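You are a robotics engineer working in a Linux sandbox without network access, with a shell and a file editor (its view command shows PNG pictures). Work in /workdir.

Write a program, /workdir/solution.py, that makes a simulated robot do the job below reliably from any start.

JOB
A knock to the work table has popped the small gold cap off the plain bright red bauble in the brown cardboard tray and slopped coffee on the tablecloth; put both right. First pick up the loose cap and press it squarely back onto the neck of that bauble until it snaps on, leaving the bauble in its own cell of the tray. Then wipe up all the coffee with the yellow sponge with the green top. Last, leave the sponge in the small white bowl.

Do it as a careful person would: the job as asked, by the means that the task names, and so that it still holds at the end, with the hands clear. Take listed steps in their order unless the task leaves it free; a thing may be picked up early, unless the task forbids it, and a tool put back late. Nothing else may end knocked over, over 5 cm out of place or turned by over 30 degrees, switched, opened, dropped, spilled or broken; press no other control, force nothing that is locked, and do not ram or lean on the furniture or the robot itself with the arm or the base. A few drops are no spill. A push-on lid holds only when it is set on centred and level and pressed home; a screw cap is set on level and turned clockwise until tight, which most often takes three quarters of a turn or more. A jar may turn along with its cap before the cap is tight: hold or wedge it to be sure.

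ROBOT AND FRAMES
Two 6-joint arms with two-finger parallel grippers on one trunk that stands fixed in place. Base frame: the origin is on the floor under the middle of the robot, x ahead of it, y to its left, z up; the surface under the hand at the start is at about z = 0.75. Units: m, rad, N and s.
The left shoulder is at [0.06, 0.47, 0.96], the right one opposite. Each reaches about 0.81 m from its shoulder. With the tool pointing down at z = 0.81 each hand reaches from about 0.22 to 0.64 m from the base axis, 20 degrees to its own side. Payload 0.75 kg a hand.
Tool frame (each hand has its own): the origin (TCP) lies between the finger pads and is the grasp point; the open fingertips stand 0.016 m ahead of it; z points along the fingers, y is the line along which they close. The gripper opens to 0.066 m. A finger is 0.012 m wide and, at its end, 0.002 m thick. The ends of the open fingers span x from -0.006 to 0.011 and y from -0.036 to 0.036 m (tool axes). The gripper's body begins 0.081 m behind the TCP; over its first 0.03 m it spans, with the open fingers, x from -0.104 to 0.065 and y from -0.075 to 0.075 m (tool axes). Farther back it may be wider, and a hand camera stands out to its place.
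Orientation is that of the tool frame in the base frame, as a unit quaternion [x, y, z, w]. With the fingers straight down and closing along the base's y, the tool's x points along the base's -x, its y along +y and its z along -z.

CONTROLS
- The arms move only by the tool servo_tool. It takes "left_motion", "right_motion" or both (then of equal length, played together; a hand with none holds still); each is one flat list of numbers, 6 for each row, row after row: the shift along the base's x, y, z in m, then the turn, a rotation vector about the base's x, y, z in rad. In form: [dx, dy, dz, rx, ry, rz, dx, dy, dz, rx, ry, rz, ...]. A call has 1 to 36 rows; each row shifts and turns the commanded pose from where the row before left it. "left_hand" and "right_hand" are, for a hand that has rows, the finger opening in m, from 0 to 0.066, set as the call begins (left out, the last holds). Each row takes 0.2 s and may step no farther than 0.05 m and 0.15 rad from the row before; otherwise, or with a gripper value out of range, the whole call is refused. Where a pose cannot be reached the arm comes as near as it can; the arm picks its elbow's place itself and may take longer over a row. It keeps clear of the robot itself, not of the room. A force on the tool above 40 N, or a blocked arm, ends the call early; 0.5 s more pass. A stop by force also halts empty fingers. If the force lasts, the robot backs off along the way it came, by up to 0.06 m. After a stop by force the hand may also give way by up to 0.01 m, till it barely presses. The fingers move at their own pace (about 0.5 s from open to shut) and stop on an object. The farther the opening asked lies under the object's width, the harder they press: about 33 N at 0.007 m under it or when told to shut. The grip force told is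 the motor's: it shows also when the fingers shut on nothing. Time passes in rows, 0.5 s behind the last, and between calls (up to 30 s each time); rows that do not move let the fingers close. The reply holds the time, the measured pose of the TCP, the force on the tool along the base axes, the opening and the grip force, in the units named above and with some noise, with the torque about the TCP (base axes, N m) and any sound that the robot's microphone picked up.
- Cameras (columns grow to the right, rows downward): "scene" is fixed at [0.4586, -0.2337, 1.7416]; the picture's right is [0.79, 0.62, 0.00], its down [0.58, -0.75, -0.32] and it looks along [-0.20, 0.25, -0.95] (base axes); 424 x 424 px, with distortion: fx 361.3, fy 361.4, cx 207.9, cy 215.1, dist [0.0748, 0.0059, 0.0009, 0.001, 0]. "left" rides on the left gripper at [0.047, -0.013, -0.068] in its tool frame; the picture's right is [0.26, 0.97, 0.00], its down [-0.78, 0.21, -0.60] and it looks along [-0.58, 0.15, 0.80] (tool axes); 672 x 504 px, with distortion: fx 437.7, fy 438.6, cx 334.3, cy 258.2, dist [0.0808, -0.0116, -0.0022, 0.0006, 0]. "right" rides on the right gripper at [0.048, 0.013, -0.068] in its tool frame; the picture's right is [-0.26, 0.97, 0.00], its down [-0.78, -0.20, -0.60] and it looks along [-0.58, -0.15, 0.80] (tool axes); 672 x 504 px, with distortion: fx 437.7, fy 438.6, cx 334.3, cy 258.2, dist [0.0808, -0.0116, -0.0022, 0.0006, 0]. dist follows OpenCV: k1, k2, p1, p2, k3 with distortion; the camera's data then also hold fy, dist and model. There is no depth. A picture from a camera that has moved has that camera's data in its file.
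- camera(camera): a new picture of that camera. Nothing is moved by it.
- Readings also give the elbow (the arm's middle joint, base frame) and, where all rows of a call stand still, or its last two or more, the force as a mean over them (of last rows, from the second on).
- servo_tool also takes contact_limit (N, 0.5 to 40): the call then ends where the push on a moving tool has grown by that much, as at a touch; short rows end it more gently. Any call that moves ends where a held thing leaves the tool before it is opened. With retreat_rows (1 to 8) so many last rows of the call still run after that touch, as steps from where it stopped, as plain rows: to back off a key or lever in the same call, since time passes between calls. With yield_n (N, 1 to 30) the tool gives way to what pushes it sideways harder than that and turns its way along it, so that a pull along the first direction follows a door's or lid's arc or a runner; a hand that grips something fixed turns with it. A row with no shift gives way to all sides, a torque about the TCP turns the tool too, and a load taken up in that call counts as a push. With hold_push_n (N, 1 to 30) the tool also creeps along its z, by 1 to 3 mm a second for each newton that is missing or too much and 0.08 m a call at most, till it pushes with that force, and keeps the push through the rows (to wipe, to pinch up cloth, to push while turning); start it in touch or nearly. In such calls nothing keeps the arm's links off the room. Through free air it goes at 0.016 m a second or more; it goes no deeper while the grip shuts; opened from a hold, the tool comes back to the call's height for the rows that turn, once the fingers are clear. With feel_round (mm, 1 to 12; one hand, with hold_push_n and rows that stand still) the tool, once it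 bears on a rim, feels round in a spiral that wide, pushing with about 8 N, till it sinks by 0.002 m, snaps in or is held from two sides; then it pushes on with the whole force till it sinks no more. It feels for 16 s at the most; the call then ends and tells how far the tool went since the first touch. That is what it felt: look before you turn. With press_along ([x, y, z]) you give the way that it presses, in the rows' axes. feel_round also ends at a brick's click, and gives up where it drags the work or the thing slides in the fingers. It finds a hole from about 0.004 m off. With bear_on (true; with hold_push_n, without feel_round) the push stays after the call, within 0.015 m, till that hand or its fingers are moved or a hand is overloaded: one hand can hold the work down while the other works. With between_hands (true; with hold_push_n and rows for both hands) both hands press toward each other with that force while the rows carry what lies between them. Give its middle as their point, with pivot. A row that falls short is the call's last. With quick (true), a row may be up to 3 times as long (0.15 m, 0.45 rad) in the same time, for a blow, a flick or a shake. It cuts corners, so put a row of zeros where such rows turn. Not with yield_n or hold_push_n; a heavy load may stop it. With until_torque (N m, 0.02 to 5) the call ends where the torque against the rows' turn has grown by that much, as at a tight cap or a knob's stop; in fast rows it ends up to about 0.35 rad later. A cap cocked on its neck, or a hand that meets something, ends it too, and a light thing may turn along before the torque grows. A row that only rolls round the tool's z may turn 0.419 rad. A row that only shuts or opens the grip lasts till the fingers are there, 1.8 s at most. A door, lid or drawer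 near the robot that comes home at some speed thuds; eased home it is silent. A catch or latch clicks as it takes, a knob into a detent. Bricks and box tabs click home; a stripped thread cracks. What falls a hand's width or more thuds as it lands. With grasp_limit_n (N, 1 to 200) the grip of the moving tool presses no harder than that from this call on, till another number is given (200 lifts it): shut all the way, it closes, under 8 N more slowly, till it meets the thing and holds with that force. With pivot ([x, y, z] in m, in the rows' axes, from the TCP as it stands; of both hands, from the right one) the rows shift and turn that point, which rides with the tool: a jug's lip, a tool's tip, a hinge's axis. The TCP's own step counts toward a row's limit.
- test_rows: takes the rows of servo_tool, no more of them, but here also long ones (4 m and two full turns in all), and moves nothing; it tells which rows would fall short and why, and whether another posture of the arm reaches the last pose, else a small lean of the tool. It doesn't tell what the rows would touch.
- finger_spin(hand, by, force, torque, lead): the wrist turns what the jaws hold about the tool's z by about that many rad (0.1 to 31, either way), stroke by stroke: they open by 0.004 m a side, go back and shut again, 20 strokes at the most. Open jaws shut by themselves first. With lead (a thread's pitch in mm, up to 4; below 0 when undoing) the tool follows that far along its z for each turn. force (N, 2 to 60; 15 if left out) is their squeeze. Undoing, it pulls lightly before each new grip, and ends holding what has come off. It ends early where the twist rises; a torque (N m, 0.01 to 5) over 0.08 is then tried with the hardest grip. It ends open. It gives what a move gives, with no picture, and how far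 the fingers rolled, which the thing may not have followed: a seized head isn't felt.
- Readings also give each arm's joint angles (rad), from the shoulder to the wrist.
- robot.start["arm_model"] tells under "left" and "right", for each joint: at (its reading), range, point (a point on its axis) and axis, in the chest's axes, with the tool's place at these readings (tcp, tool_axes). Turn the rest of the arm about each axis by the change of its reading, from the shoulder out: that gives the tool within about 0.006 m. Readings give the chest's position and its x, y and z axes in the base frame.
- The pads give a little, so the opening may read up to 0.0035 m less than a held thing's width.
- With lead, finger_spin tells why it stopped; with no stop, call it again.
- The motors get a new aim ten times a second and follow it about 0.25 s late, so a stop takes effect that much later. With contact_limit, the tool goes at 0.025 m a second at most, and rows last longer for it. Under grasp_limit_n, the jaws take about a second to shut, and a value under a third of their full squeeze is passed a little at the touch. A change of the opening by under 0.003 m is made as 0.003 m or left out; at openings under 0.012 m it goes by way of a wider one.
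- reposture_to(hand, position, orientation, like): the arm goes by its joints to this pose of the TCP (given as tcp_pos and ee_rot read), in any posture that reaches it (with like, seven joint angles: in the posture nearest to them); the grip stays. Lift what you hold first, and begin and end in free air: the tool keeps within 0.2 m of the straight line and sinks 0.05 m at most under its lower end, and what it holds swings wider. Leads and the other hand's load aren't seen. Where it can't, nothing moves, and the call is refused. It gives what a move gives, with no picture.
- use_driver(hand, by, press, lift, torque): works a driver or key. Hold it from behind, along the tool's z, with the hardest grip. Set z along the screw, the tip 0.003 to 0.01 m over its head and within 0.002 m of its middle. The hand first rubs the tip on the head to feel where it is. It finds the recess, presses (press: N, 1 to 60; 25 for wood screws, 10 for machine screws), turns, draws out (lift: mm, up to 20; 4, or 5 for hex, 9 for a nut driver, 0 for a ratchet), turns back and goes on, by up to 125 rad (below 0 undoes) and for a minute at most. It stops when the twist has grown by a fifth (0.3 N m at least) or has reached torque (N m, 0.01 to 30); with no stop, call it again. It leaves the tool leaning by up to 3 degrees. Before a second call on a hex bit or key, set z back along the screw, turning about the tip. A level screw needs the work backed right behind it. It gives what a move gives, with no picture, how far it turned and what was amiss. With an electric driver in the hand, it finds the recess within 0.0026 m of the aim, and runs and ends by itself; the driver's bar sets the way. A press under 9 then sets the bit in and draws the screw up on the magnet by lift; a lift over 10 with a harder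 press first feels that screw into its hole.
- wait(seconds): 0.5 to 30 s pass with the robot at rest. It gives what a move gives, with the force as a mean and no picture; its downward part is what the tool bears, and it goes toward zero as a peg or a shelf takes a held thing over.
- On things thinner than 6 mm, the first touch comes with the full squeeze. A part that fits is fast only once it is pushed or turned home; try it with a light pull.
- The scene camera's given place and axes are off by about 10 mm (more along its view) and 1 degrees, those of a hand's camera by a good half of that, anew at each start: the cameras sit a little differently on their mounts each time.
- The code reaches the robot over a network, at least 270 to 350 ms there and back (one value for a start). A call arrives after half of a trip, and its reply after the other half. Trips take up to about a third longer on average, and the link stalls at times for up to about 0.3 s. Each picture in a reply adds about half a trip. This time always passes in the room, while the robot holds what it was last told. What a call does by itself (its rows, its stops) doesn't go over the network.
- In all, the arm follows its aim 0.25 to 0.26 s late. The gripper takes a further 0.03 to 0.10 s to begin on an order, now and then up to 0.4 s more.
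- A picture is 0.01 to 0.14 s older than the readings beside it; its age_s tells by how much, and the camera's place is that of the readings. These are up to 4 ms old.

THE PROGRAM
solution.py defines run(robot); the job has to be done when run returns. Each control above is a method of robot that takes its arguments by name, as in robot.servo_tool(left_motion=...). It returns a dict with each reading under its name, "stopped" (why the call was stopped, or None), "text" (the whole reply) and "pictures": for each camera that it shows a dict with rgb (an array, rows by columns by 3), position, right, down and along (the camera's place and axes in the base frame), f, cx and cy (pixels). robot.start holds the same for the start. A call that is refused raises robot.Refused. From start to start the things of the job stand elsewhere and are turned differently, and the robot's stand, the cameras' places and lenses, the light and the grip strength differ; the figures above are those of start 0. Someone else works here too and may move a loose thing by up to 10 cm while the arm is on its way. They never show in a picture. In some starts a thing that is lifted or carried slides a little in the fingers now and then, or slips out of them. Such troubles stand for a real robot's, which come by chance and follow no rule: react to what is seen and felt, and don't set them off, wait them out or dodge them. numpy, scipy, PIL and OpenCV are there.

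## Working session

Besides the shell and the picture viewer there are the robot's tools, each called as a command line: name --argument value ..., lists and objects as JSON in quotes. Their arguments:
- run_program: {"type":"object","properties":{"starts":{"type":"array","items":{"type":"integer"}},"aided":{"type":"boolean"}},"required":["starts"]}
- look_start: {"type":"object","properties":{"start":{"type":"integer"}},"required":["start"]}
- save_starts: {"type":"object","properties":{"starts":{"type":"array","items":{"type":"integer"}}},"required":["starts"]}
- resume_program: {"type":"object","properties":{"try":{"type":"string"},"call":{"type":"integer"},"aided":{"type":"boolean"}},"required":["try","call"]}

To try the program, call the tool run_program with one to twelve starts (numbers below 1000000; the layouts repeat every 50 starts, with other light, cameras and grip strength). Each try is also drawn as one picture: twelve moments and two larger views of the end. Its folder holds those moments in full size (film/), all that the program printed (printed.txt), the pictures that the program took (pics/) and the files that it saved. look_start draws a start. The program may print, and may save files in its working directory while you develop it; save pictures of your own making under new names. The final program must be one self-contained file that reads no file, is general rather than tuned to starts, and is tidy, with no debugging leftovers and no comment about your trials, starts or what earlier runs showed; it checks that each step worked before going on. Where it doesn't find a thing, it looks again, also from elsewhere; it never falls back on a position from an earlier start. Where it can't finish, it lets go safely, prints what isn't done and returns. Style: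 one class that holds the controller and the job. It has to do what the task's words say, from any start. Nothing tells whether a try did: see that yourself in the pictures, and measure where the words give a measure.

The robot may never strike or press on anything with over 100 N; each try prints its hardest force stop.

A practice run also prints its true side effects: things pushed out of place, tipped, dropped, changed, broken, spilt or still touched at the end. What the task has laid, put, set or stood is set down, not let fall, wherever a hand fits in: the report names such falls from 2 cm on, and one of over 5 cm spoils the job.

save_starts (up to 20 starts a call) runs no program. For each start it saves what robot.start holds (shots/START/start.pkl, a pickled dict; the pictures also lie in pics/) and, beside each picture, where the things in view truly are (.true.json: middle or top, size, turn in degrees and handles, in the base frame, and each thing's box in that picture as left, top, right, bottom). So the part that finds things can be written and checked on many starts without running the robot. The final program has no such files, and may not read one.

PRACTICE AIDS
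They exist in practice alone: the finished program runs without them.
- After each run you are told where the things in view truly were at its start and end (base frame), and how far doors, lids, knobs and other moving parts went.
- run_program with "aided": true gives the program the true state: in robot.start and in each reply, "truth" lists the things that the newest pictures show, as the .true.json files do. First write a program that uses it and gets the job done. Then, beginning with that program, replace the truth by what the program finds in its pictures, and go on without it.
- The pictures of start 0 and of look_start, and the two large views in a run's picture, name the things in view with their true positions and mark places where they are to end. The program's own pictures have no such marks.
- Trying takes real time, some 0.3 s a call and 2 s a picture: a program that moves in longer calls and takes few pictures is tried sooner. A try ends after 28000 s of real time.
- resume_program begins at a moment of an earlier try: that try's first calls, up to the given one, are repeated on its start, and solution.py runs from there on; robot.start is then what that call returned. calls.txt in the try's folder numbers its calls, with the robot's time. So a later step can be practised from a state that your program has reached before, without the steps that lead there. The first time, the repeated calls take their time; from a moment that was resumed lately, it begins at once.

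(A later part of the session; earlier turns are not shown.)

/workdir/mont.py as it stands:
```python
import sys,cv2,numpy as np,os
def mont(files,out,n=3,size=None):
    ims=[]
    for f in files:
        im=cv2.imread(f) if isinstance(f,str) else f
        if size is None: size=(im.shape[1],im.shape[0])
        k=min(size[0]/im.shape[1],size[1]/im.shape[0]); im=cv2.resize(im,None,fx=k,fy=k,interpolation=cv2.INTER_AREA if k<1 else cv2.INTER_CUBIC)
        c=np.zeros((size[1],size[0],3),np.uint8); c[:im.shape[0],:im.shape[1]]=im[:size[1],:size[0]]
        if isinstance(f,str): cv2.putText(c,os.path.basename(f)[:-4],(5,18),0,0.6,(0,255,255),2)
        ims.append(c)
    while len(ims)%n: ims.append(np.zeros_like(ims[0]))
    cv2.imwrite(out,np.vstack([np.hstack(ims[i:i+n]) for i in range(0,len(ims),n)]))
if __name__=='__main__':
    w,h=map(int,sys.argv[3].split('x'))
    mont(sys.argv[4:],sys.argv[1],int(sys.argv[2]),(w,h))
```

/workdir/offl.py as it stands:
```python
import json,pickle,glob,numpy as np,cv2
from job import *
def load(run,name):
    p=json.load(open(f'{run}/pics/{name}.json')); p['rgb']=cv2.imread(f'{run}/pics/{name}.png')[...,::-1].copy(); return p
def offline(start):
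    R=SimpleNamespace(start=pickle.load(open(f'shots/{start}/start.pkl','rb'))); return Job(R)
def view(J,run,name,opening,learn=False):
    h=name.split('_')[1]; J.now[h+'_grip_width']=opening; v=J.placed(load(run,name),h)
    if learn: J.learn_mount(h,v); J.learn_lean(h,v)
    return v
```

run_program --starts '[406,407,408,409,410,411,412,413,414,415,416,417]'

```text
start 406: the program ran to its end; ended at 449 s after 202 calls; force stops 0; side effects: none; picture: runs/118_start406/film.png
truly, at the start (base frame, m): plain bauble middle [0.374, 0.328, 0.786], turned -90.0 degrees; sponge middle [0.39, -0.302, 0.766]; weighing bowl middle [0.439, -0.182, 0.774], turned 79.0 degrees; bauble cap middle [0.374, 0.184, 0.823], turned -90.0 degrees; bauble cap middle [0.374, 0.112, 0.823], turned -90.0 degrees; bauble cap middle [0.374, 0.256, 0.823], turned -90.0 degrees; bauble cap middle [0.446, 0.184, 0.823], turned -90.0 degrees; plain bauble middle [0.374, 0.184, 0.786], turned -90.0 degrees; bauble cap middle [0.446, 0.256, 0.823], turned -90.0 degrees; plain bauble middle [0.374, 0.112, 0.786], turned -90.0 degrees; plain bauble middle [0.374, 0.256, 0.786], turned -90.0 degrees; plain bauble middle [0.446, 0.184, 0.786], turned -90.0 degrees; kitchen scale tare button middle [0.539, -0.105, 0.769], slid to -0.0 (shut 0.0, open 0.002); bauble cap middle [0.29, 0.07, 0.759], turned -90.0 degrees; bauble cap middle [0.446, 0.328, 0.823], turned -90.0 degrees; plain bauble middle [0.446, 0.256, 0.786], turned -90.0 degrees
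truly, at the end (base frame, m): plain bauble middle [0.369, 0.328, 0.786], turned -93.0 degrees; sponge middle [0.454, -0.175, 0.8]; weighing bowl middle [0.442, -0.185, 0.774], turned 79.0 degrees; bauble cap middle [0.371, 0.327, 0.823], turned -99.0 degrees; bauble cap middle [0.445, 0.328, 0.823], turned -90.0 degrees; bauble cap middle [0.373, 0.256, 0.823], turned -90.0 degrees; plain bauble middle [0.445, 0.328, 0.786], turned -90.0 degrees; plain bauble middle [0.373, 0.256, 0.786], turned -90.0 degrees; bauble cap middle [0.445, 0.256, 0.823], turned -90.0 degrees; plain bauble middle [0.445, 0.256, 0.786], turned -90.0 degrees; bauble cap middle [0.373, 0.184, 0.823], turned -90.0 degrees; heat press switch middle [0.534, 0.627, 0.771], slid to 0.0 (shut 0.0, open 0.014); cash box key middle [0.52, -0.673, 0.79], turned to 0.0 degrees (shut 0.0, open 90.0); white print blank middle [0.545, 0.51, 0.751], turned -90.0 degrees; gift card middle [0.545, -0.46, 0.75], turned -90.0 degrees; engraver switch middle [0.634, 0.337, 0.95], slid to 0.0 (shut 0.0, open 0.014)
truly, parts that move: kitchen scale tare button slides from 0 (shut) to 2 (open) mm: -0 at the start, -0 to -0 on the way, -0 at the end; heat press switch slides from 0 (shut) to 14 (open) mm: 0 at the start, 0 to 0 on the way, 0 at the end; engraver switch slides from 0 (shut) to 14 (open) mm: 0 at the start, 0 to 0 on the way, 0 at the end; turntable switch slides from 0 (shut) to 14 (open) mm: 0 at the start, 0 to 0 on the way, 0 at the end; turntable plate turns from 0 (shut) to 360 (open) degrees: 0 at the start, 0 to 0 on the way, 0 at the end; cash box key turns from 0 (shut) to 90 (open) degrees: 0 at the start, 0 to 0 on the way, 0 at the end
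Done: cap on, coffee wiped up, sponge in the bowl.

start 407: the program ran to its end; ended at 379 s after 168 calls; force stops 0; side effects: none; picture: runs/118_start407/film.png
truly, at the start (base frame, m): plain bauble middle [0.374, 0.278, 0.786], turned -90.0 degrees; sponge middle [0.289, -0.24, 0.766]; weighing bowl middle [0.442, -0.296, 0.774], turned -100.0 degrees; bauble cap middle [0.374, 0.134, 0.823], turned -90.0 degrees; bauble cap middle [0.374, 0.062, 0.823], turned -90.0 degrees; bauble cap middle [0.374, 0.206, 0.823], turned -90.0 degrees; bauble cap middle [0.446, 0.134, 0.823], turned -90.0 degrees; plain bauble middle [0.374, 0.134, 0.786], turned -90.0 degrees; plain bauble middle [0.374, 0.062, 0.786], turned -90.0 degrees; bauble cap middle [0.446, 0.206, 0.823], turned -90.0 degrees; kitchen scale tare button middle [0.539, -0.155, 0.769], slid to -0.0 (shut 0.0, open 0.002); plain bauble middle [0.374, 0.206, 0.786], turned -90.0 degrees; plain bauble middle [0.446, 0.134, 0.786], turned -90.0 degrees; plain bauble middle [0.446, 0.206, 0.786], turned -90.0 degrees; bauble cap middle [0.446, 0.278, 0.823], turned -90.0 degrees; bauble tray middle [0.41, 0.17, 0.764], turned -90.0 degrees
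truly, at the end (base frame, m): plain bauble middle [0.374, 0.278, 0.786], turned -90.0 degrees; sponge middle [0.453, -0.289, 0.8]; weighing bowl middle [0.442, -0.296, 0.774], turned -100.0 degrees; bauble cap middle [0.373, 0.279, 0.823], turned -80.0 degrees; bauble cap middle [0.446, 0.278, 0.823], turned -90.0 degrees; bauble cap middle [0.374, 0.206, 0.823], turned -90.0 degrees; plain bauble middle [0.446, 0.278, 0.786], turned -90.0 degrees; rubber stamp middle [0.54, -0.39, 0.789], turned -90.0 degrees; white print blank middle [0.545, 0.46, 0.751], turned -90.0 degrees; plain bauble middle [0.374, 0.206, 0.786], turned -90.0 degrees; gift card middle [0.545, -0.51, 0.75], turned -90.0 degrees; bauble cap middle [0.446, 0.206, 0.823], turned -90.0 degrees; cash box key middle [0.52, -0.723, 0.79], turned to 0.0 degrees (shut 0.0, open 90.0); plain bauble middle [0.446, 0.206, 0.786], turned -90.0 degrees; engraver switch middle [0.634, 0.287, 0.95], slid to 0.0 (shut 0.0, open 0.014)
truly, parts that move: kitchen scale tare button slides from 0 (shut) to 2 (open) mm: -0 at the start, -0 to -0 on the way, -0 at the end; turntable switch slides from 0 (shut) to 14 (open) mm: 0 at the start, 0 to 0 on the way, 0 at the end; heat press switch slides from 0 (shut) to 14 (open) mm: 0 at the start, 0 to 0 on the way, 0 at the end; engraver switch slides from 0 (shut) to 14 (open) mm: 0 at the start, 0 to 0 on the way, 0 at the end; turntable plate turns from 0 (shut) to 360 (open) degrees: 0 at the start, 0 to 0 on the way, 0 at the end; cash box lid turns from 0 (shut) to 105 (open) degrees: -0 at the start, -0 to -0 on the way, -0 at the end; cash box key turns from 0 (shut) to 90 (open) degrees: 0 at the start, 0 to 0 on the way, 0 at the end
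Done: cap on, coffee wiped up, sponge in the bowl.

start 408: the program ran to its end; ended at 324 s after 140 calls; force stops 0; side effects: none; picture: runs/118_start408/film.png
truly, at the start (base frame, m): plain bauble middle [0.374, 0.228, 0.786], turned -90.0 degrees; sponge middle [0.313, -0.273, 0.766]; weighing bowl middle [0.442, -0.324, 0.774], turned 180.0 degrees; bauble cap middle [0.374, 0.084, 0.823], turned -90.0 degrees; bauble cap middle [0.374, 0.012, 0.823], turned -90.0 degrees; bauble cap middle [0.374, 0.156, 0.823], turned -90.0 degrees; bauble cap middle [0.446, 0.084, 0.823], turned -90.0 degrees; plain bauble middle [0.374, 0.084, 0.786], turned -90.0 degrees; bauble cap middle [0.446, 0.156, 0.823], turned -90.0 degrees; plain bauble middle [0.374, 0.012, 0.786], turned -90.0 degrees; plain bauble middle [0.374, 0.156, 0.786], turned -90.0 degrees; plain bauble middle [0.446, 0.084, 0.786], turned -90.0 degrees; plain bauble middle [0.446, 0.156, 0.786], turned -90.0 degrees; bauble cap middle [0.446, 0.228, 0.823], turned -90.0 degrees; bauble tray middle [0.41, 0.12, 0.764], turned -90.0 degrees; bauble cap middle [0.29, -0.03, 0.759], turned -90.0 degrees
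truly, at the end (base frame, m): plain bauble middle [0.374, 0.228, 0.786], turned -90.0 degrees; sponge middle [0.454, -0.319, 0.8]; weighing bowl middle [0.442, -0.324, 0.774], turned 180.0 degrees; bauble cap middle [0.375, 0.228, 0.823], turned -92.0 degrees; rubber stamp middle [0.54, -0.44, 0.789], turned -90.0 degrees; bauble cap middle [0.446, 0.228, 0.823], turned -90.0 degrees; gift card middle [0.545, -0.56, 0.75], turned -90.0 degrees; white print blank middle [0.545, 0.41, 0.751], turned -90.0 degrees; plain bauble middle [0.446, 0.228, 0.786], turned -90.0 degrees; bauble cap middle [0.374, 0.156, 0.823], turned -90.0 degrees
truly, parts that move: kitchen scale tare button slides from 0 (shut) to 2 (open) mm: -0 at the start, -0 to -0 on the way, -0 at the end; turntable switch slides from 0 (shut) to 14 (open) mm: 0 at the start, 0 to 0 on the way, 0 at the end; turntable plate turns from 0 (shut) to 360 (open) degrees: 0 at the start, 0 to 0 on the way, 0 at the end; cash box lid turns from 0 (shut) to 105 (open) degrees: -0 at the start, -0 to -0 on the way, -0 at the end
Done: cap on, coffee wiped up, sponge in the bowl.

start 409: the program ran to its end; ended at 285 s after 118 calls; force stops 0; side effects: none; picture: runs/118_start409/film.png
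truly, at the start (base frame, m): plain bauble middle [0.374, 0.328, 0.786], turned -90.0 degrees; sponge middle [0.297, -0.223, 0.766]; weighing bowl middle [0.456, -0.22, 0.774], turned 32.0 degrees; bauble cap middle [0.374, 0.256, 0.823], turned -90.0 degrees; bauble cap middle [0.446, 0.256, 0.823], turned -90.0 degrees; bauble cap middle [0.374, 0.184, 0.823], turned -90.0 degrees; bauble cap middle [0.446, 0.184, 0.823], turned -90.0 degrees; bauble cap middle [0.446, 0.328, 0.823], turned -90.0 degrees; plain bauble middle [0.374, 0.256, 0.786], turned -90.0 degrees; plain bauble middle [0.446, 0.256, 0.786], turned -90.0 degrees; plain bauble middle [0.374, 0.184, 0.786], turned -90.0 degrees; bauble cap middle [0.374, 0.112, 0.823], turned -90.0 degrees; plain bauble middle [0.446, 0.184, 0.786], turned -90.0 degrees; plain bauble middle [0.446, 0.328, 0.786], turned -90.0 degrees; bauble tray middle [0.41, 0.22, 0.764], turned -90.0 degrees; plain bauble middle [0.374, 0.112, 0.786], turned -90.0 degrees
truly, at the end (base frame, m): plain bauble middle [0.373, 0.328, 0.786], turned -90.0 degrees; sponge middle [0.468, -0.215, 0.8]; weighing bowl middle [0.456, -0.22, 0.774], turned 32.0 degrees; bauble cap middle [0.372, 0.329, 0.823], turned -89.0 degrees; bauble cap middle [0.446, 0.328, 0.823], turned -90.0 degrees; bauble cap middle [0.374, 0.256, 0.823], turned -90.0 degrees; plain bauble middle [0.446, 0.328, 0.786], turned -90.0 degrees; plain bauble middle [0.374, 0.256, 0.786], turned -90.0 degrees; bauble cap middle [0.446, 0.256, 0.823], turned -90.0 degrees; plain bauble middle [0.446, 0.256, 0.786], turned -90.0 degrees; bauble cap middle [0.374, 0.184, 0.823], turned -90.0 degrees; cash box key middle [0.52, -0.673, 0.79], turned to 0.0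 degrees (shut 0.0, open 90.0); white print blank middle [0.545, 0.51, 0.751], turned -90.0 degrees; engraver switch middle [0.634, 0.337, 0.95], slid to 0.0 (shut 0.0, open 0.014); gift card middle [0.545, -0.46, 0.75], turned -90.0 degrees; rubber stamp middle [0.54, -0.34, 0.789], turned -90.0 degrees
truly, parts that move: kitchen scale tare button slides from 0 (shut) to 2 (open) mm: -0 at the start, -0 to -0 on the way, -0 at the end; engraver switch slides from 0 (shut) to 14 (open) mm: 0 at the start, 0 to 0 on the way, 0 at the end; heat press switch slides from 0 (shut) to 14 (open) mm: 0 at the start, 0 to 0 on the way, 0 at the end; turntable switch slides from 0 (shut) to 14 (open) mm: 0 at the start, 0 to 0 on the way, 0 at the end; turntable plate turns from 0 (shut) to 360 (open) degrees: 0 at the start, 0 to 0 on the way, 0 at the end; cash box lid turns from 0 (shut) to 105 (open) degrees: -0 at the start, -0 to -0 on the way, -0 at the end; cash box key turns from 0 (shut) to 90 (open) degrees: 0 at the start, 0 to 0 on the way, 0 at the end
Done: cap on, coffee wiped up, sponge in the bowl.

start 410: the program ran to its end; ended at 339 s after 145 calls; force stops 0; side effects: none; picture: runs/118_start410/film.png
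truly, at the start (base frame, m): plain bauble middle [0.374, 0.328, 0.786], turned -90.0 degrees; sponge middle [0.285, -0.135, 0.766]; weighing bowl middle [0.439, -0.304, 0.774], turned -30.0 degrees; bauble cap middle [0.374, 0.184, 0.823], turned -90.0 degrees; bauble cap middle [0.374, 0.256, 0.823], turned -90.0 degrees; bauble cap middle [0.446, 0.184, 0.823], turned -90.0 degrees; bauble cap middle [0.446, 0.256, 0.823], turned -90.0 degrees; bauble cap middle [0.374, 0.112, 0.823], turned -90.0 degrees; plain bauble middle [0.374, 0.184, 0.786], turned -90.0 degrees; plain bauble middle [0.374, 0.256, 0.786], turned -90.0 degrees; bauble cap middle [0.446, 0.328, 0.823], turned -90.0 degrees; plain bauble middle [0.446, 0.184, 0.786], turned -90.0 degrees; plain bauble middle [0.446, 0.256, 0.786], turned -90.0 degrees; plain bauble middle [0.374, 0.112, 0.786], turned -90.0 degrees; bauble tray middle [0.41, 0.22, 0.764], turned -90.0 degrees; plain bauble middle [0.446, 0.328, 0.786], turned -90.0 degrees
truly, at the end (base frame, m): plain bauble middle [0.374, 0.328, 0.786], turned -90.0 degrees; sponge middle [0.452, -0.298, 0.8]; weighing bowl middle [0.44, -0.304, 0.774], turned -30.0 degrees; bauble cap middle [0.374, 0.328, 0.823], turned -117.0 degrees; bauble cap middle [0.446, 0.328, 0.823], turned -90.0 degrees; bauble cap middle [0.374, 0.256, 0.823], turned -90.0 degrees; plain bauble middle [0.446, 0.328, 0.786], turned -90.0 degrees; plain bauble middle [0.374, 0.256, 0.786], turned -90.0 degrees; bauble cap middle [0.446, 0.256, 0.823], turned -90.0 degrees; cash box key middle [0.52, -0.673, 0.79], turned to 0.0 degrees (shut 0.0, open 90.0); plain bauble middle [0.446, 0.256, 0.786], turned -90.0 degrees; bauble cap middle [0.374, 0.184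, 0.823], turned -90.0 degrees; gift card middle [0.545, -0.46, 0.75], turned -90.0 degrees; rubber stamp middle [0.54, -0.34, 0.789], turned -90.0 degrees; plain bauble middle [0.374, 0.184, 0.786], turned -90.0 degrees; bauble tray middle [0.41, 0.22, 0.764], turned -90.0 degrees
truly, parts that move: kitchen scale tare button slides from 0 (shut) to 2 (open) mm: -0 at the start, -0 to -0 on the way, -0 at the end; cash box key turns from 0 (shut) to 90 (open) degrees: 0 at the start, 0 to 0 on the way, 0 at the end; heat press switch slides from 0 (shut) to 14 (open) mm: 0 at the start, 0 to 0 on the way, 0 at the end; turntable switch slides from 0 (shut) to 14 (open) mm: 0 at the start, 0 to 0 on the way, 0 at the end; turntable plate turns from 0 (shut) to 360 (open) degrees: 0 at the start, 0 to 0 on the way, 0 at the end; cash box lid turns from 0 (shut) to 105 (open) degrees: -0 at the start, -0 to -0 on the way, -0 at the end
Done: cap on, coffee wiped up, sponge in the bowl.

start 411: the program ran to its end; ended at 314 s after 143 calls; force stops 0; side effects: none; picture: runs/118_start411/film.png
truly, at the start (base frame, m): plain bauble middle [0.374, 0.228, 0.786], turned -90.0 degrees; sponge middle [0.299, -0.252, 0.766]; weighing bowl middle [0.442, -0.356, 0.774], turned -81.0 degrees; bauble cap middle [0.374, 0.012, 0.823], turned -90.0 degrees; bauble cap middle [0.374, 0.084, 0.823], turned -90.0 degrees; bauble cap middle [0.374, 0.156, 0.823], turned -90.0 degrees; bauble cap middle [0.446, 0.084, 0.823], turned -90.0 degrees; plain bauble middle [0.374, 0.012, 0.786], turned -90.0 degrees; plain bauble middle [0.374, 0.084, 0.786], turned -90.0 degrees; bauble cap middle [0.446, 0.156, 0.823], turned -90.0 degrees; plain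 bauble middle [0.374, 0.156, 0.786], turned -90.0 degrees; bauble cap middle [0.29, -0.03, 0.759], turned -90.0 degrees; plain bauble middle [0.446, 0.084, 0.786], turned -90.0 degrees; bauble tray middle [0.41, 0.12, 0.764], turned -90.0 degrees; plain bauble middle [0.446, 0.156, 0.786], turned -90.0 degrees; bauble cap middle [0.446, 0.228, 0.823], turned -90.0 degrees
truly, at the end (base frame, m): plain bauble middle [0.374, 0.228, 0.786], turned -90.0 degrees; sponge middle [0.457, -0.353, 0.8]; weighing bowl middle [0.442, -0.356, 0.774], turned -81.0 degrees; bauble cap middle [0.373, 0.227, 0.823], turned -90.0 degrees; rubber stamp middle [0.54, -0.44, 0.789], turned -90.0 degrees; bauble cap middle [0.446, 0.228, 0.823], turned -90.0 degrees; gift card middle [0.545, -0.56, 0.75], turned -90.0 degrees; white print blank middle [0.545, 0.41, 0.751], turned -90.0 degrees; plain bauble middle [0.446, 0.228, 0.786], turned -90.0 degrees; bauble cap middle [0.374, 0.156, 0.823], turned -90.0 degrees
truly, parts that move: kitchen scale tare button slides from 0 (shut) to 2 (open) mm: -0 at the start, -0 to -0 on the way, -0 at the end; turntable switch slides from 0 (shut) to 14 (open) mm: 0 at the start, 0 to 0 on the way, 0 at the end; turntable plate turns from 0 (shut) to 360 (open) degrees: 0 at the start, 0 to 0 on the way, 0 at the end; cash box lid turns from 0 (shut) to 105 (open) degrees: -0 at the start, -0 to -0 on the way, -0 at the end
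Done: cap on, coffee wiped up, sponge in the bowl.

start 412: the program ran to its end; ended at 340 s after 148 calls; force stops 0; side effects: none; picture: runs/118_start412/film.png
truly, at the start (base frame, m): plain bauble middle [0.374, 0.328, 0.786], turned -90.0 degrees; sponge middle [0.274, -0.134, 0.766]; weighing bowl middle [0.448, -0.259, 0.774], turned -6.0 degrees; bauble cap middle [0.374, 0.256, 0.823], turned -90.0 degrees; bauble cap middle [0.374, 0.184, 0.823], turned -90.0 degrees; bauble cap middle [0.446, 0.256, 0.823], turned -90.0 degrees; bauble cap middle [0.446, 0.184, 0.823], turned -90.0 degrees; bauble cap middle [0.374, 0.112, 0.823], turned -90.0 degrees; plain bauble middle [0.374, 0.256, 0.786], turned -90.0 degrees; bauble cap middle [0.446, 0.328, 0.823], turned -90.0 degrees; plain bauble middle [0.374, 0.184, 0.786], turned -90.0 degrees; plain bauble middle [0.446, 0.256, 0.786], turned -90.0 degrees; plain bauble middle [0.446, 0.184, 0.786], turned -90.0 degrees; plain bauble middle [0.374, 0.112, 0.786], turned -90.0 degrees; plain bauble middle [0.446, 0.328, 0.786], turned -90.0 degrees; bauble tray middle [0.41, 0.22, 0.764], turned -90.0 degrees
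truly, at the end (base frame, m): plain bauble middle [0.374, 0.328, 0.786], turned -90.0 degrees; sponge middle [0.461, -0.255, 0.8]; weighing bowl middle [0.448, -0.259, 0.774], turned -6.0 degrees; bauble cap middle [0.374, 0.328, 0.823], turned -93.0 degrees; bauble cap middle [0.446, 0.328, 0.823], turned -90.0 degrees; bauble cap middle [0.374, 0.256, 0.823], turned -90.0 degrees; plain bauble middle [0.446, 0.328, 0.786], turned -90.0 degrees; plain bauble middle [0.374, 0.256, 0.786], turned -90.0 degrees; bauble cap middle [0.446, 0.256, 0.823], turned -90.0 degrees; plain bauble middle [0.446, 0.256, 0.786], turned -90.0 degrees; bauble cap middle [0.374, 0.184, 0.823], turned -90.0 degrees; cash box key middle [0.52, -0.673, 0.79], turned to 0.0 degrees (shut 0.0, open 90.0); gift card middle [0.545, -0.46, 0.75], turned -90.0 degrees; plain bauble middle [0.374, 0.184, 0.786], turned -90.0 degrees; rubber stamp middle [0.54, -0.34, 0.789], turned -90.0 degrees; bauble tray middle [0.41, 0.22, 0.764], turned -90.0 degrees
truly, parts that move: kitchen scale tare button slides from 0 (shut) to 2 (open) mm: -0 at the start, -0 to -0 on the way, -0 at the end; cash box key turns from 0 (shut) to 90 (open) degrees: 0 at the start, 0 to 0 on the way, 0 at the end; engraver switch slides from 0 (shut) to 14 (open) mm: 0 at the start, 0 to 0 on the way, 0 at the end; heat press switch slides from 0 (shut) to 14 (open) mm: 0 at the start, 0 to 0 on the way, 0 at the end; turntable switch slides from 0 (shut) to 14 (open) mm: 0 at the start, 0 to 0 on the way, 0 at the end; turntable plate turns from 0 (shut) to 360 (open) degrees: 0 at the start, 0 to 0 on the way, 0 at the end; cash box lid turns from 0 (shut) to 105 (open) degrees: -0 at the start, -0 to -0 on the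 way, -0 at the end
Done: cap on, coffee wiped up, sponge in the bowl.

start 413: the program ran to its end; ended at 332 s after 145 calls; force stops 0; side effects: none; picture: runs/118_start413/film.png
truly, at the start (base frame, m): plain bauble middle [0.374, 0.228, 0.786], turned -90.0 degrees; sponge middle [0.293, -0.303, 0.766]; weighing bowl middle [0.468, -0.308, 0.774], turned 179.0 degrees; bauble cap middle [0.374, 0.084, 0.823], turned -90.0 degrees; bauble cap middle [0.374, 0.012, 0.823], turned -90.0 degrees; bauble cap middle [0.374, 0.156, 0.823], turned -90.0 degrees; bauble cap middle [0.446, 0.084, 0.823], turned -90.0 degrees; plain bauble middle [0.374, 0.084, 0.786], turned -90.0 degrees; bauble cap middle [0.446, 0.156, 0.823], turned -90.0 degrees; plain bauble middle [0.374, 0.012, 0.786], turned -90.0 degrees; plain bauble middle [0.374, 0.156, 0.786], turned -90.0 degrees; plain bauble middle [0.446, 0.084, 0.786], turned -90.0 degrees; plain bauble middle [0.446, 0.156, 0.786], turned -90.0 degrees; bauble cap middle [0.446, 0.228, 0.823], turned -90.0 degrees; bauble tray middle [0.41, 0.12, 0.764], turned -90.0 degrees; bauble cap middle [0.29, -0.03, 0.759], turned -90.0 degrees
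truly, at the end (base frame, m): plain bauble middle [0.373, 0.228, 0.786], turned -90.0 degrees; sponge middle [0.48, -0.302, 0.8]; weighing bowl middle [0.468, -0.308, 0.774], turned 179.0 degrees; bauble cap middle [0.372, 0.228, 0.823], turned -90.0 degrees; rubber stamp middle [0.54, -0.44, 0.789], turned -90.0 degrees; bauble cap middle [0.446, 0.228, 0.823], turned -90.0 degrees; gift card middle [0.545, -0.56, 0.75], turned -90.0 degrees; plain bauble middle [0.446, 0.228, 0.786], turned -90.0 degrees; bauble cap middle [0.374, 0.156, 0.823], turned -90.0 degrees; plain bauble middle [0.374, 0.156, 0.786], turned -90.0 degrees
truly, parts that move: kitchen scale tare button slides from 0 (shut) to 2 (open) mm: -0 at the start, -0 to -0 on the way, -0 at the end; heat press switch slides from 0 (shut) to 14 (open) mm: 0 at the start, 0 to 0 on the way, 0 at the end; turntable switch slides from 0 (shut) to 14 (open) mm: 0 at the start, 0 to 0 on the way, 0 at the end; turntable plate turns from 0 (shut) to 360 (open) degrees: 0 at the start, 0 to 0 on the way, 0 at the end; cash box lid turns from 0 (shut) to 105 (open) degrees: -0 at the start, -0 to -0 on the way, -0 at the end
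Done: cap on, coffee wiped up, sponge in the bowl.

start 414: the program ran to its end; ended at 333 s after 149 calls; force stops 0; side effects: none; picture: runs/118_start414/film.png
truly, at the start (base frame, m): plain bauble middle [0.424, 0.278, 0.786], turned -90.0 degrees; sponge middle [0.356, -0.217, 0.766]; weighing bowl middle [0.499, -0.301, 0.774], turned -167.0 degrees; bauble cap middle [0.424, 0.134, 0.823], turned -90.0 degrees; bauble cap middle [0.424, 0.062, 0.823], turned -90.0 degrees; bauble cap middle [0.424, 0.206, 0.823], turned -90.0 degrees; plain bauble middle [0.424, 0.134, 0.786], turned -90.0 degrees; bauble cap middle [0.496, 0.134, 0.823], turned -90.0 degrees; plain bauble middle [0.424, 0.062, 0.786], turned -90.0 degrees; plain bauble middle [0.424, 0.206, 0.786], turned -90.0 degrees; bauble cap middle [0.496, 0.206, 0.823], turned -90.0 degrees; plain bauble middle [0.496, 0.134, 0.786], turned -90.0 degrees; bauble cap middle [0.34, 0.02, 0.759], turned -90.0 degrees; bauble tray middle [0.46, 0.17, 0.764], turned -90.0 degrees; plain bauble middle [0.496, 0.206, 0.786], turned -90.0 degrees; bauble cap middle [0.496, 0.278, 0.823], turned -90.0 degrees
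truly, at the end (base frame, m): plain bauble middle [0.423, 0.278, 0.786], turned -90.0 degrees; sponge middle [0.512, -0.297, 0.8]; weighing bowl middle [0.499, -0.301, 0.774], turned -167.0 degrees; bauble cap middle [0.423, 0.278, 0.823], turned -90.0 degrees; bauble cap middle [0.496, 0.278, 0.823], turned -90.0 degrees; bauble cap middle [0.424, 0.206, 0.823], turned -90.0 degrees; plain bauble middle [0.496, 0.278, 0.786], turned -90.0 degrees; plain bauble middle [0.424, 0.206, 0.786], turned -90.0 degrees; bauble cap middle [0.496, 0.206, 0.823], turned -90.0 degrees
truly, parts that move: kitchen scale tare button slides from 0 (shut) to 2 (open) mm: -0 at the start, -0 to -0 on the way, -0 at the end; turntable switch slides from 0 (shut) to 14 (open) mm: 0 at the start, 0 to 0 on the way, 0 at the end; turntable plate turns from 0 (shut) to 360 (open) degrees: 0 at the start, 0 to 0 on the way, 0 at the end; cash box lid turns from 0 (shut) to 105 (open) degrees: -0 at the start, -0 to -0 on the way, -0 at the end
Done: cap on, coffee wiped up, sponge in the bowl.

start 415: the program ran to its end; ended at 339 s after 147 calls; force stops 0; side effects: none; picture: runs/118_start415/film.png
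truly, at the start (base frame, m): plain bauble middle [0.374, 0.278, 0.786], turned -90.0 degrees; sponge middle [0.276, -0.133, 0.766]; weighing bowl middle [0.433, -0.282, 0.774], turned 90.0 degrees; kitchen scale tare button middle [0.539, -0.155, 0.769], slid to -0.0 (shut 0.0, open 0.002); bauble cap middle [0.374, 0.062, 0.823], turned -90.0 degrees; bauble cap middle [0.374, 0.134, 0.823], turned -90.0 degrees; bauble cap middle [0.374, 0.206, 0.823], turned -90.0 degrees; plain bauble middle [0.374, 0.062, 0.786], turned -90.0 degrees; bauble cap middle [0.29, 0.02, 0.759], turned -90.0 degrees; bauble cap middle [0.446, 0.134, 0.823], turned -90.0 degrees; bauble cap middle [0.446, 0.206, 0.823], turned -90.0 degrees; transfer sheet middle [0.57, -0.28, 0.751], its own corners [[0.525, -0.235, 0.75], [0.525, -0.325, 0.75], [0.615, -0.325, 0.75], [0.615, -0.235, 0.75]], 100% lying open; plain bauble middle [0.374, 0.134, 0.786], turned -90.0 degrees; plain bauble middle [0.374, 0.206, 0.786], turned -90.0 degrees; bauble cap middle [0.446, 0.278, 0.823], turned -90.0 degrees; kitchen scale middle [0.625, -0.1, 0.759], turned -90.0 degrees
truly, at the end (base frame, m): plain bauble middle [0.374, 0.278, 0.786], turned -90.0 degrees; sponge middle [0.446, -0.276, 0.8]; weighing bowl middle [0.433, -0.282, 0.774], turned 90.0 degrees; bauble cap middle [0.374, 0.279, 0.823], turned -90.0 degrees; bauble cap middle [0.446, 0.278, 0.823], turned -90.0 degrees; bauble cap middle [0.374, 0.206, 0.823], turned -90.0 degrees; heat press switch middle [0.534, 0.577, 0.771], slid to 0.0 (shut 0.0, open 0.014); plain bauble middle [0.446, 0.278, 0.786], turned -90.0 degrees; rubber stamp middle [0.54, -0.39, 0.789], turned -90.0 degrees; gift card middle [0.545, -0.51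, 0.75], turned -90.0 degrees; white print blank middle [0.545, 0.46, 0.751], turned -90.0 degrees; plain bauble middle [0.374, 0.206, 0.786], turned -90.0 degrees; bauble cap middle [0.446, 0.206, 0.823], turned -90.0 degrees; cash box key middle [0.52, -0.723, 0.79], turned to 0.0 degrees (shut 0.0, open 90.0); plain bauble middle [0.446, 0.206, 0.786], turned -90.0 degrees
truly, parts that move: kitchen scale tare button slides from 0 (shut) to 2 (open) mm: -0 at the start, -0 to -0 on the way, -0 at the end; turntable switch slides from 0 (shut) to 14 (open) mm: 0 at the start, 0 to 0 on the way, 0 at the end; turntable plate turns from 0 (shut) to 360 (open) degrees: 0 at the start, 0 to 0 on the way, 0 at the end; heat press switch slides from 0 (shut) to 14 (open) mm: 0 at the start, 0 to 0 on the way, 0 at the end; cash box key turns from 0 (shut) to 90 (open) degrees: 0 at the start, 0 to 0 on the way, 0 at the end; cash box lid turns from 0 (shut) to 105 (open) degrees: -0 at the start, -0 to -0 on the way, -0 at the end
Done: cap on, coffee wiped up, sponge in the bowl.

start 416: the program ran to its end; ended at 284 s after 118 calls; force stops 0; side effects: none; picture: runs/118_start416/film.png
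truly, at the start (base frame, m): plain bauble middle [0.374, 0.278, 0.786], turned -90.0 degrees; sponge middle [0.275, -0.125, 0.766]; weighing bowl middle [0.44, -0.264, 0.774], turned 74.0 degrees; bauble cap middle [0.374, 0.134, 0.823], turned -90.0 degrees; bauble cap middle [0.374, 0.206, 0.823], turned -90.0 degrees; bauble cap middle [0.374, 0.062, 0.823], turned -90.0 degrees; bauble cap middle [0.446, 0.134, 0.823], turned -90.0 degrees; bauble cap middle [0.446, 0.206, 0.823], turned -90.0 degrees; plain bauble middle [0.374, 0.134, 0.786], turned -90.0 degrees; plain bauble middle [0.374, 0.206, 0.786], turned -90.0 degrees; bauble cap middle [0.446, 0.278, 0.823], turned -90.0 degrees; plain bauble middle [0.374, 0.062, 0.786], turned -90.0 degrees; plain bauble middle [0.446, 0.134, 0.786], turned -90.0 degrees; plain bauble middle [0.446, 0.206, 0.786], turned -90.0 degrees; bauble tray middle [0.41, 0.17, 0.764], turned -90.0 degrees; plain bauble middle [0.446, 0.278, 0.786], turned -90.0 degrees
truly, at the end (base frame, m): plain bauble middle [0.374, 0.278, 0.786], turned -90.0 degrees; sponge middle [0.452, -0.259, 0.8]; weighing bowl middle [0.44, -0.264, 0.774], turned 74.0 degrees; bauble cap middle [0.373, 0.278, 0.823], turned -89.0 degrees; bauble cap middle [0.446, 0.278, 0.823], turned -90.0 degrees; bauble cap middle [0.374, 0.206, 0.823], turned -90.0 degrees; plain bauble middle [0.446, 0.278, 0.786], turned -90.0 degrees; rubber stamp middle [0.54, -0.39, 0.789], turned -90.0 degrees; plain bauble middle [0.374, 0.206, 0.786], turned -90.0 degrees; white print blank middle [0.545, 0.46, 0.751], turned -90.0 degrees; gift card middle [0.545, -0.51, 0.75], turned -90.0 degrees; bauble cap middle [0.446, 0.206, 0.823], turned -90.0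 degrees; cash box key middle [0.52, -0.723, 0.79], turned to 0.0 degrees (shut 0.0, open 90.0); plain bauble middle [0.446, 0.206, 0.786], turned -90.0 degrees; engraver switch middle [0.634, 0.287, 0.95], slid to 0.0 (shut 0.0, open 0.014)
truly, parts that move: kitchen scale tare button slides from 0 (shut) to 2 (open) mm: -0 at the start, -0 to -0 on the way, -0 at the end; heat press switch slides from 0 (shut) to 14 (open) mm: 0 at the start, 0 to 0 on the way, 0 at the end; engraver switch slides from 0 (shut) to 14 (open) mm: 0 at the start, 0 to 0 on the way, 0 at the end; turntable switch slides from 0 (shut) to 14 (open) mm: 0 at the start, 0 to 0 on the way, 0 at the end; turntable plate turns from 0 (shut) to 360 (open) degrees: 0 at the start, 0 to 0 on the way, 0 at the end; cash box lid turns from 0 (shut) to 105 (open) degrees: -0 at the start, -0 to -0 on the way, -0 at the end; cash box key turns from 0 (shut) to 90 (open) degrees: 0 at the start, 0 to 0 on the way, 0 at the end
Done: cap on, coffee wiped up, sponge in the bowl.

start 417: the program ran to its end; ended at 325 s after 145 calls; force stops 0; side effects: none; picture: runs/118_start417/film.png
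truly, at the start (base frame, m): plain bauble middle [0.374, 0.278, 0.786], turned -90.0 degrees; sponge middle [0.305, -0.235, 0.766]; weighing bowl middle [0.46, -0.25, 0.774], turned -90.0 degrees; bauble cap middle [0.374, 0.134, 0.823], turned -90.0 degrees; bauble cap middle [0.374, 0.062, 0.823], turned -90.0 degrees; bauble cap middle [0.374, 0.206, 0.823], turned -90.0 degrees; bauble cap middle [0.446, 0.134, 0.823], turned -90.0 degrees; plain bauble middle [0.374, 0.134, 0.786], turned -90.0 degrees; bauble cap middle [0.446, 0.206, 0.823], turned -90.0 degrees; plain bauble middle [0.374, 0.062, 0.786], turned -90.0 degrees; plain bauble middle [0.374, 0.206, 0.786], turned -90.0 degrees; plain bauble middle [0.446, 0.134, 0.786], turned -90.0 degrees; bauble cap middle [0.446, 0.278, 0.823], turned -90.0 degrees; plain bauble middle [0.446, 0.206, 0.786], turned -90.0 degrees; bauble tray middle [0.41, 0.17, 0.764], turned -90.0 degrees; kitchen scale tare button middle [0.539, -0.155, 0.769], slid to -0.0 (shut 0.0, open 0.002)
truly, at the end (base frame, m): plain bauble middle [0.373, 0.278, 0.786], turned -90.0 degrees; sponge middle [0.47, -0.242, 0.801]; weighing bowl middle [0.46, -0.25, 0.774], turned -90.0 degrees; bauble cap middle [0.372, 0.277, 0.823], turned -90.0 degrees; bauble cap middle [0.446, 0.278, 0.823], turned -90.0 degrees; bauble cap middle [0.374, 0.206, 0.823], turned -90.0 degrees; plain bauble middle [0.446, 0.278, 0.786], turned -90.0 degrees; rubber stamp middle [0.54, -0.39, 0.789], turned -90.0 degrees; plain bauble middle [0.374, 0.206, 0.786], turned -90.0 degrees; bauble cap middle [0.446, 0.206, 0.823], turned -90.0 degrees; gift card middle [0.545, -0.51, 0.75], turned -90.0 degrees; cash box key middle [0.52, -0.723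, 0.79], turned to 0.0 degrees (shut 0.0, open 90.0); plain bauble middle [0.446, 0.206, 0.786], turned -90.0 degrees; engraver switch middle [0.634, 0.287, 0.95], slid to 0.0 (shut 0.0, open 0.014); bauble cap middle [0.374, 0.134, 0.823], turned -90.0 degrees
truly, parts that move: kitchen scale tare button slides from 0 (shut) to 2 (open) mm: -0 at the start, -0 to -0 on the way, -0 at the end; engraver switch slides from 0 (shut) to 14 (open) mm: 0 at the start, 0 to 0 on the way, 0 at the end; heat press switch slides from 0 (shut) to 14 (open) mm: 0 at the start, 0 to 0 on the way, 0 at the end; turntable switch slides from 0 (shut) to 14 (open) mm: 0 at the start, 0 to 0 on the way, 0 at the end; turntable plate turns from 0 (shut) to 360 (open) degrees: 0 at the start, 0 to 0 on the way, 0 at the end; cash box lid turns from 0 (shut) to 105 (open) degrees: -0 at the start, -0 to -0 on the way, -0 at the end; cash box key turns from 0 (shut) to 90 (open) degrees: 0 at the start, 0 to 0 on the way, 0 at the end
Done: cap on, coffee wiped up, sponge in the bowl.
```

```bash
cd /workdir; cmp solution.py final_v8.py && echo same; cat t_end.py; echo ------; cat t_end2.py; python3 t_end.py 118; python3 t_end2.py 118
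```

```text
same
from offl import *
import os,sys
from mont import mont
J=offline(0); ims=[]; caps=[]
for d in sorted(glob.glob(f'runs/{sys.argv[1]}_*')):
    names=sorted(os.path.basename(f)[:-4] for f in glob.glob(d+'/pics/*_scene.png'))
    row=[]
    for n in (names[1],names[-1]):
        v=J.placed(load(d,n),'scene')
        p=J.plan(v,TABLE_Z,0.002,(0.40,-0.03),(0.22,0.44))
        im=np.uint8(np.clip(np.dstack([p.blue,p.green,p.red])*255,0,255))*p.seen[...,None]
        im=np.ascontiguousarray(im[::-1,::-1]); cv2.putText(im,d[-3:]+' '+n[:3],(4,14),0,.5,(0,0,255),2); row.append(im)
    ims+=row
mont(ims,'tmp/a.png',4,(440,220))
------
from offl import *
import os,sys
from mont import mont
J=offline(0); ims=[]
for d in sorted(glob.glob(f'runs/{sys.argv[1]}_*')):
    names=sorted(os.path.basename(f)[:-4] for f in glob.glob(d+'/pics/*_scene.png'))
    v0=J.placed(load(d,names[1]),'scene'); c=J.spot_coffee(v0)[0]
    p=load(d,names[-1]); v=J.placed(p,'scene')
    g=np.stack(np.meshgrid(np.linspace(.09,-.09,200),np.linspace(.09,-.09,200),indexing='ij'),-1)
    pts=np.dstack([g+c.centre[:2],np.full((200,200),TABLE_Z)])
    px=np.float32(J.pixels(v,pts)); im=cv2.remap(p['rgb'],px[...,0],px[...,1],cv2.INTER_CUBIC).astype(float)
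    med=np.median(im.reshape(-1,3),0)
    out=np.uint8(np.clip(170+4*(im-med),0,255))[...,::-1].copy()
    spots=J.pixels(v,c.points); raw=cv2.GaussianBlur(p['rgb'].astype(float),(0,0),1)
    col=raw[np.int32(spots[:,1]+.5),np.int32(spots[:,0]+.5)]; tint=1-col[:,2]/col[:,0]-(1-med[2]/med[0])
    print(d[-3:],'tint over old spill: mean %.3f max %.3f'%(tint.mean(),tint.max()))
    cv2.putText(out,d[-3:],(4,14),0,.5,(0,0,255),2); ims.append(out)
mont(ims,'tmp/b.png',6,(200,200))
406 tint over old spill: mean -0.001 max 0.005
407 tint over old spill: mean -0.001 max 0.007
408 tint over old spill: mean 0.002 max 0.013
409 tint over old spill: mean -0.001 max 0.005
410 tint over old spill: mean -0.001 max 0.004
411 tint over old spill: mean -0.003 max 0.005
412 tint over old spill: mean -0.000 max 0.009
413 tint over old spill: mean 0.002 max 0.014
414 tint over old spill: mean -0.002 max 0.008
415 tint over old spill: mean -0.002 max 0.005
416 tint over old spill: mean -0.003 max 0.003
417 tint over old spill: mean 0.003 max 0.014
```

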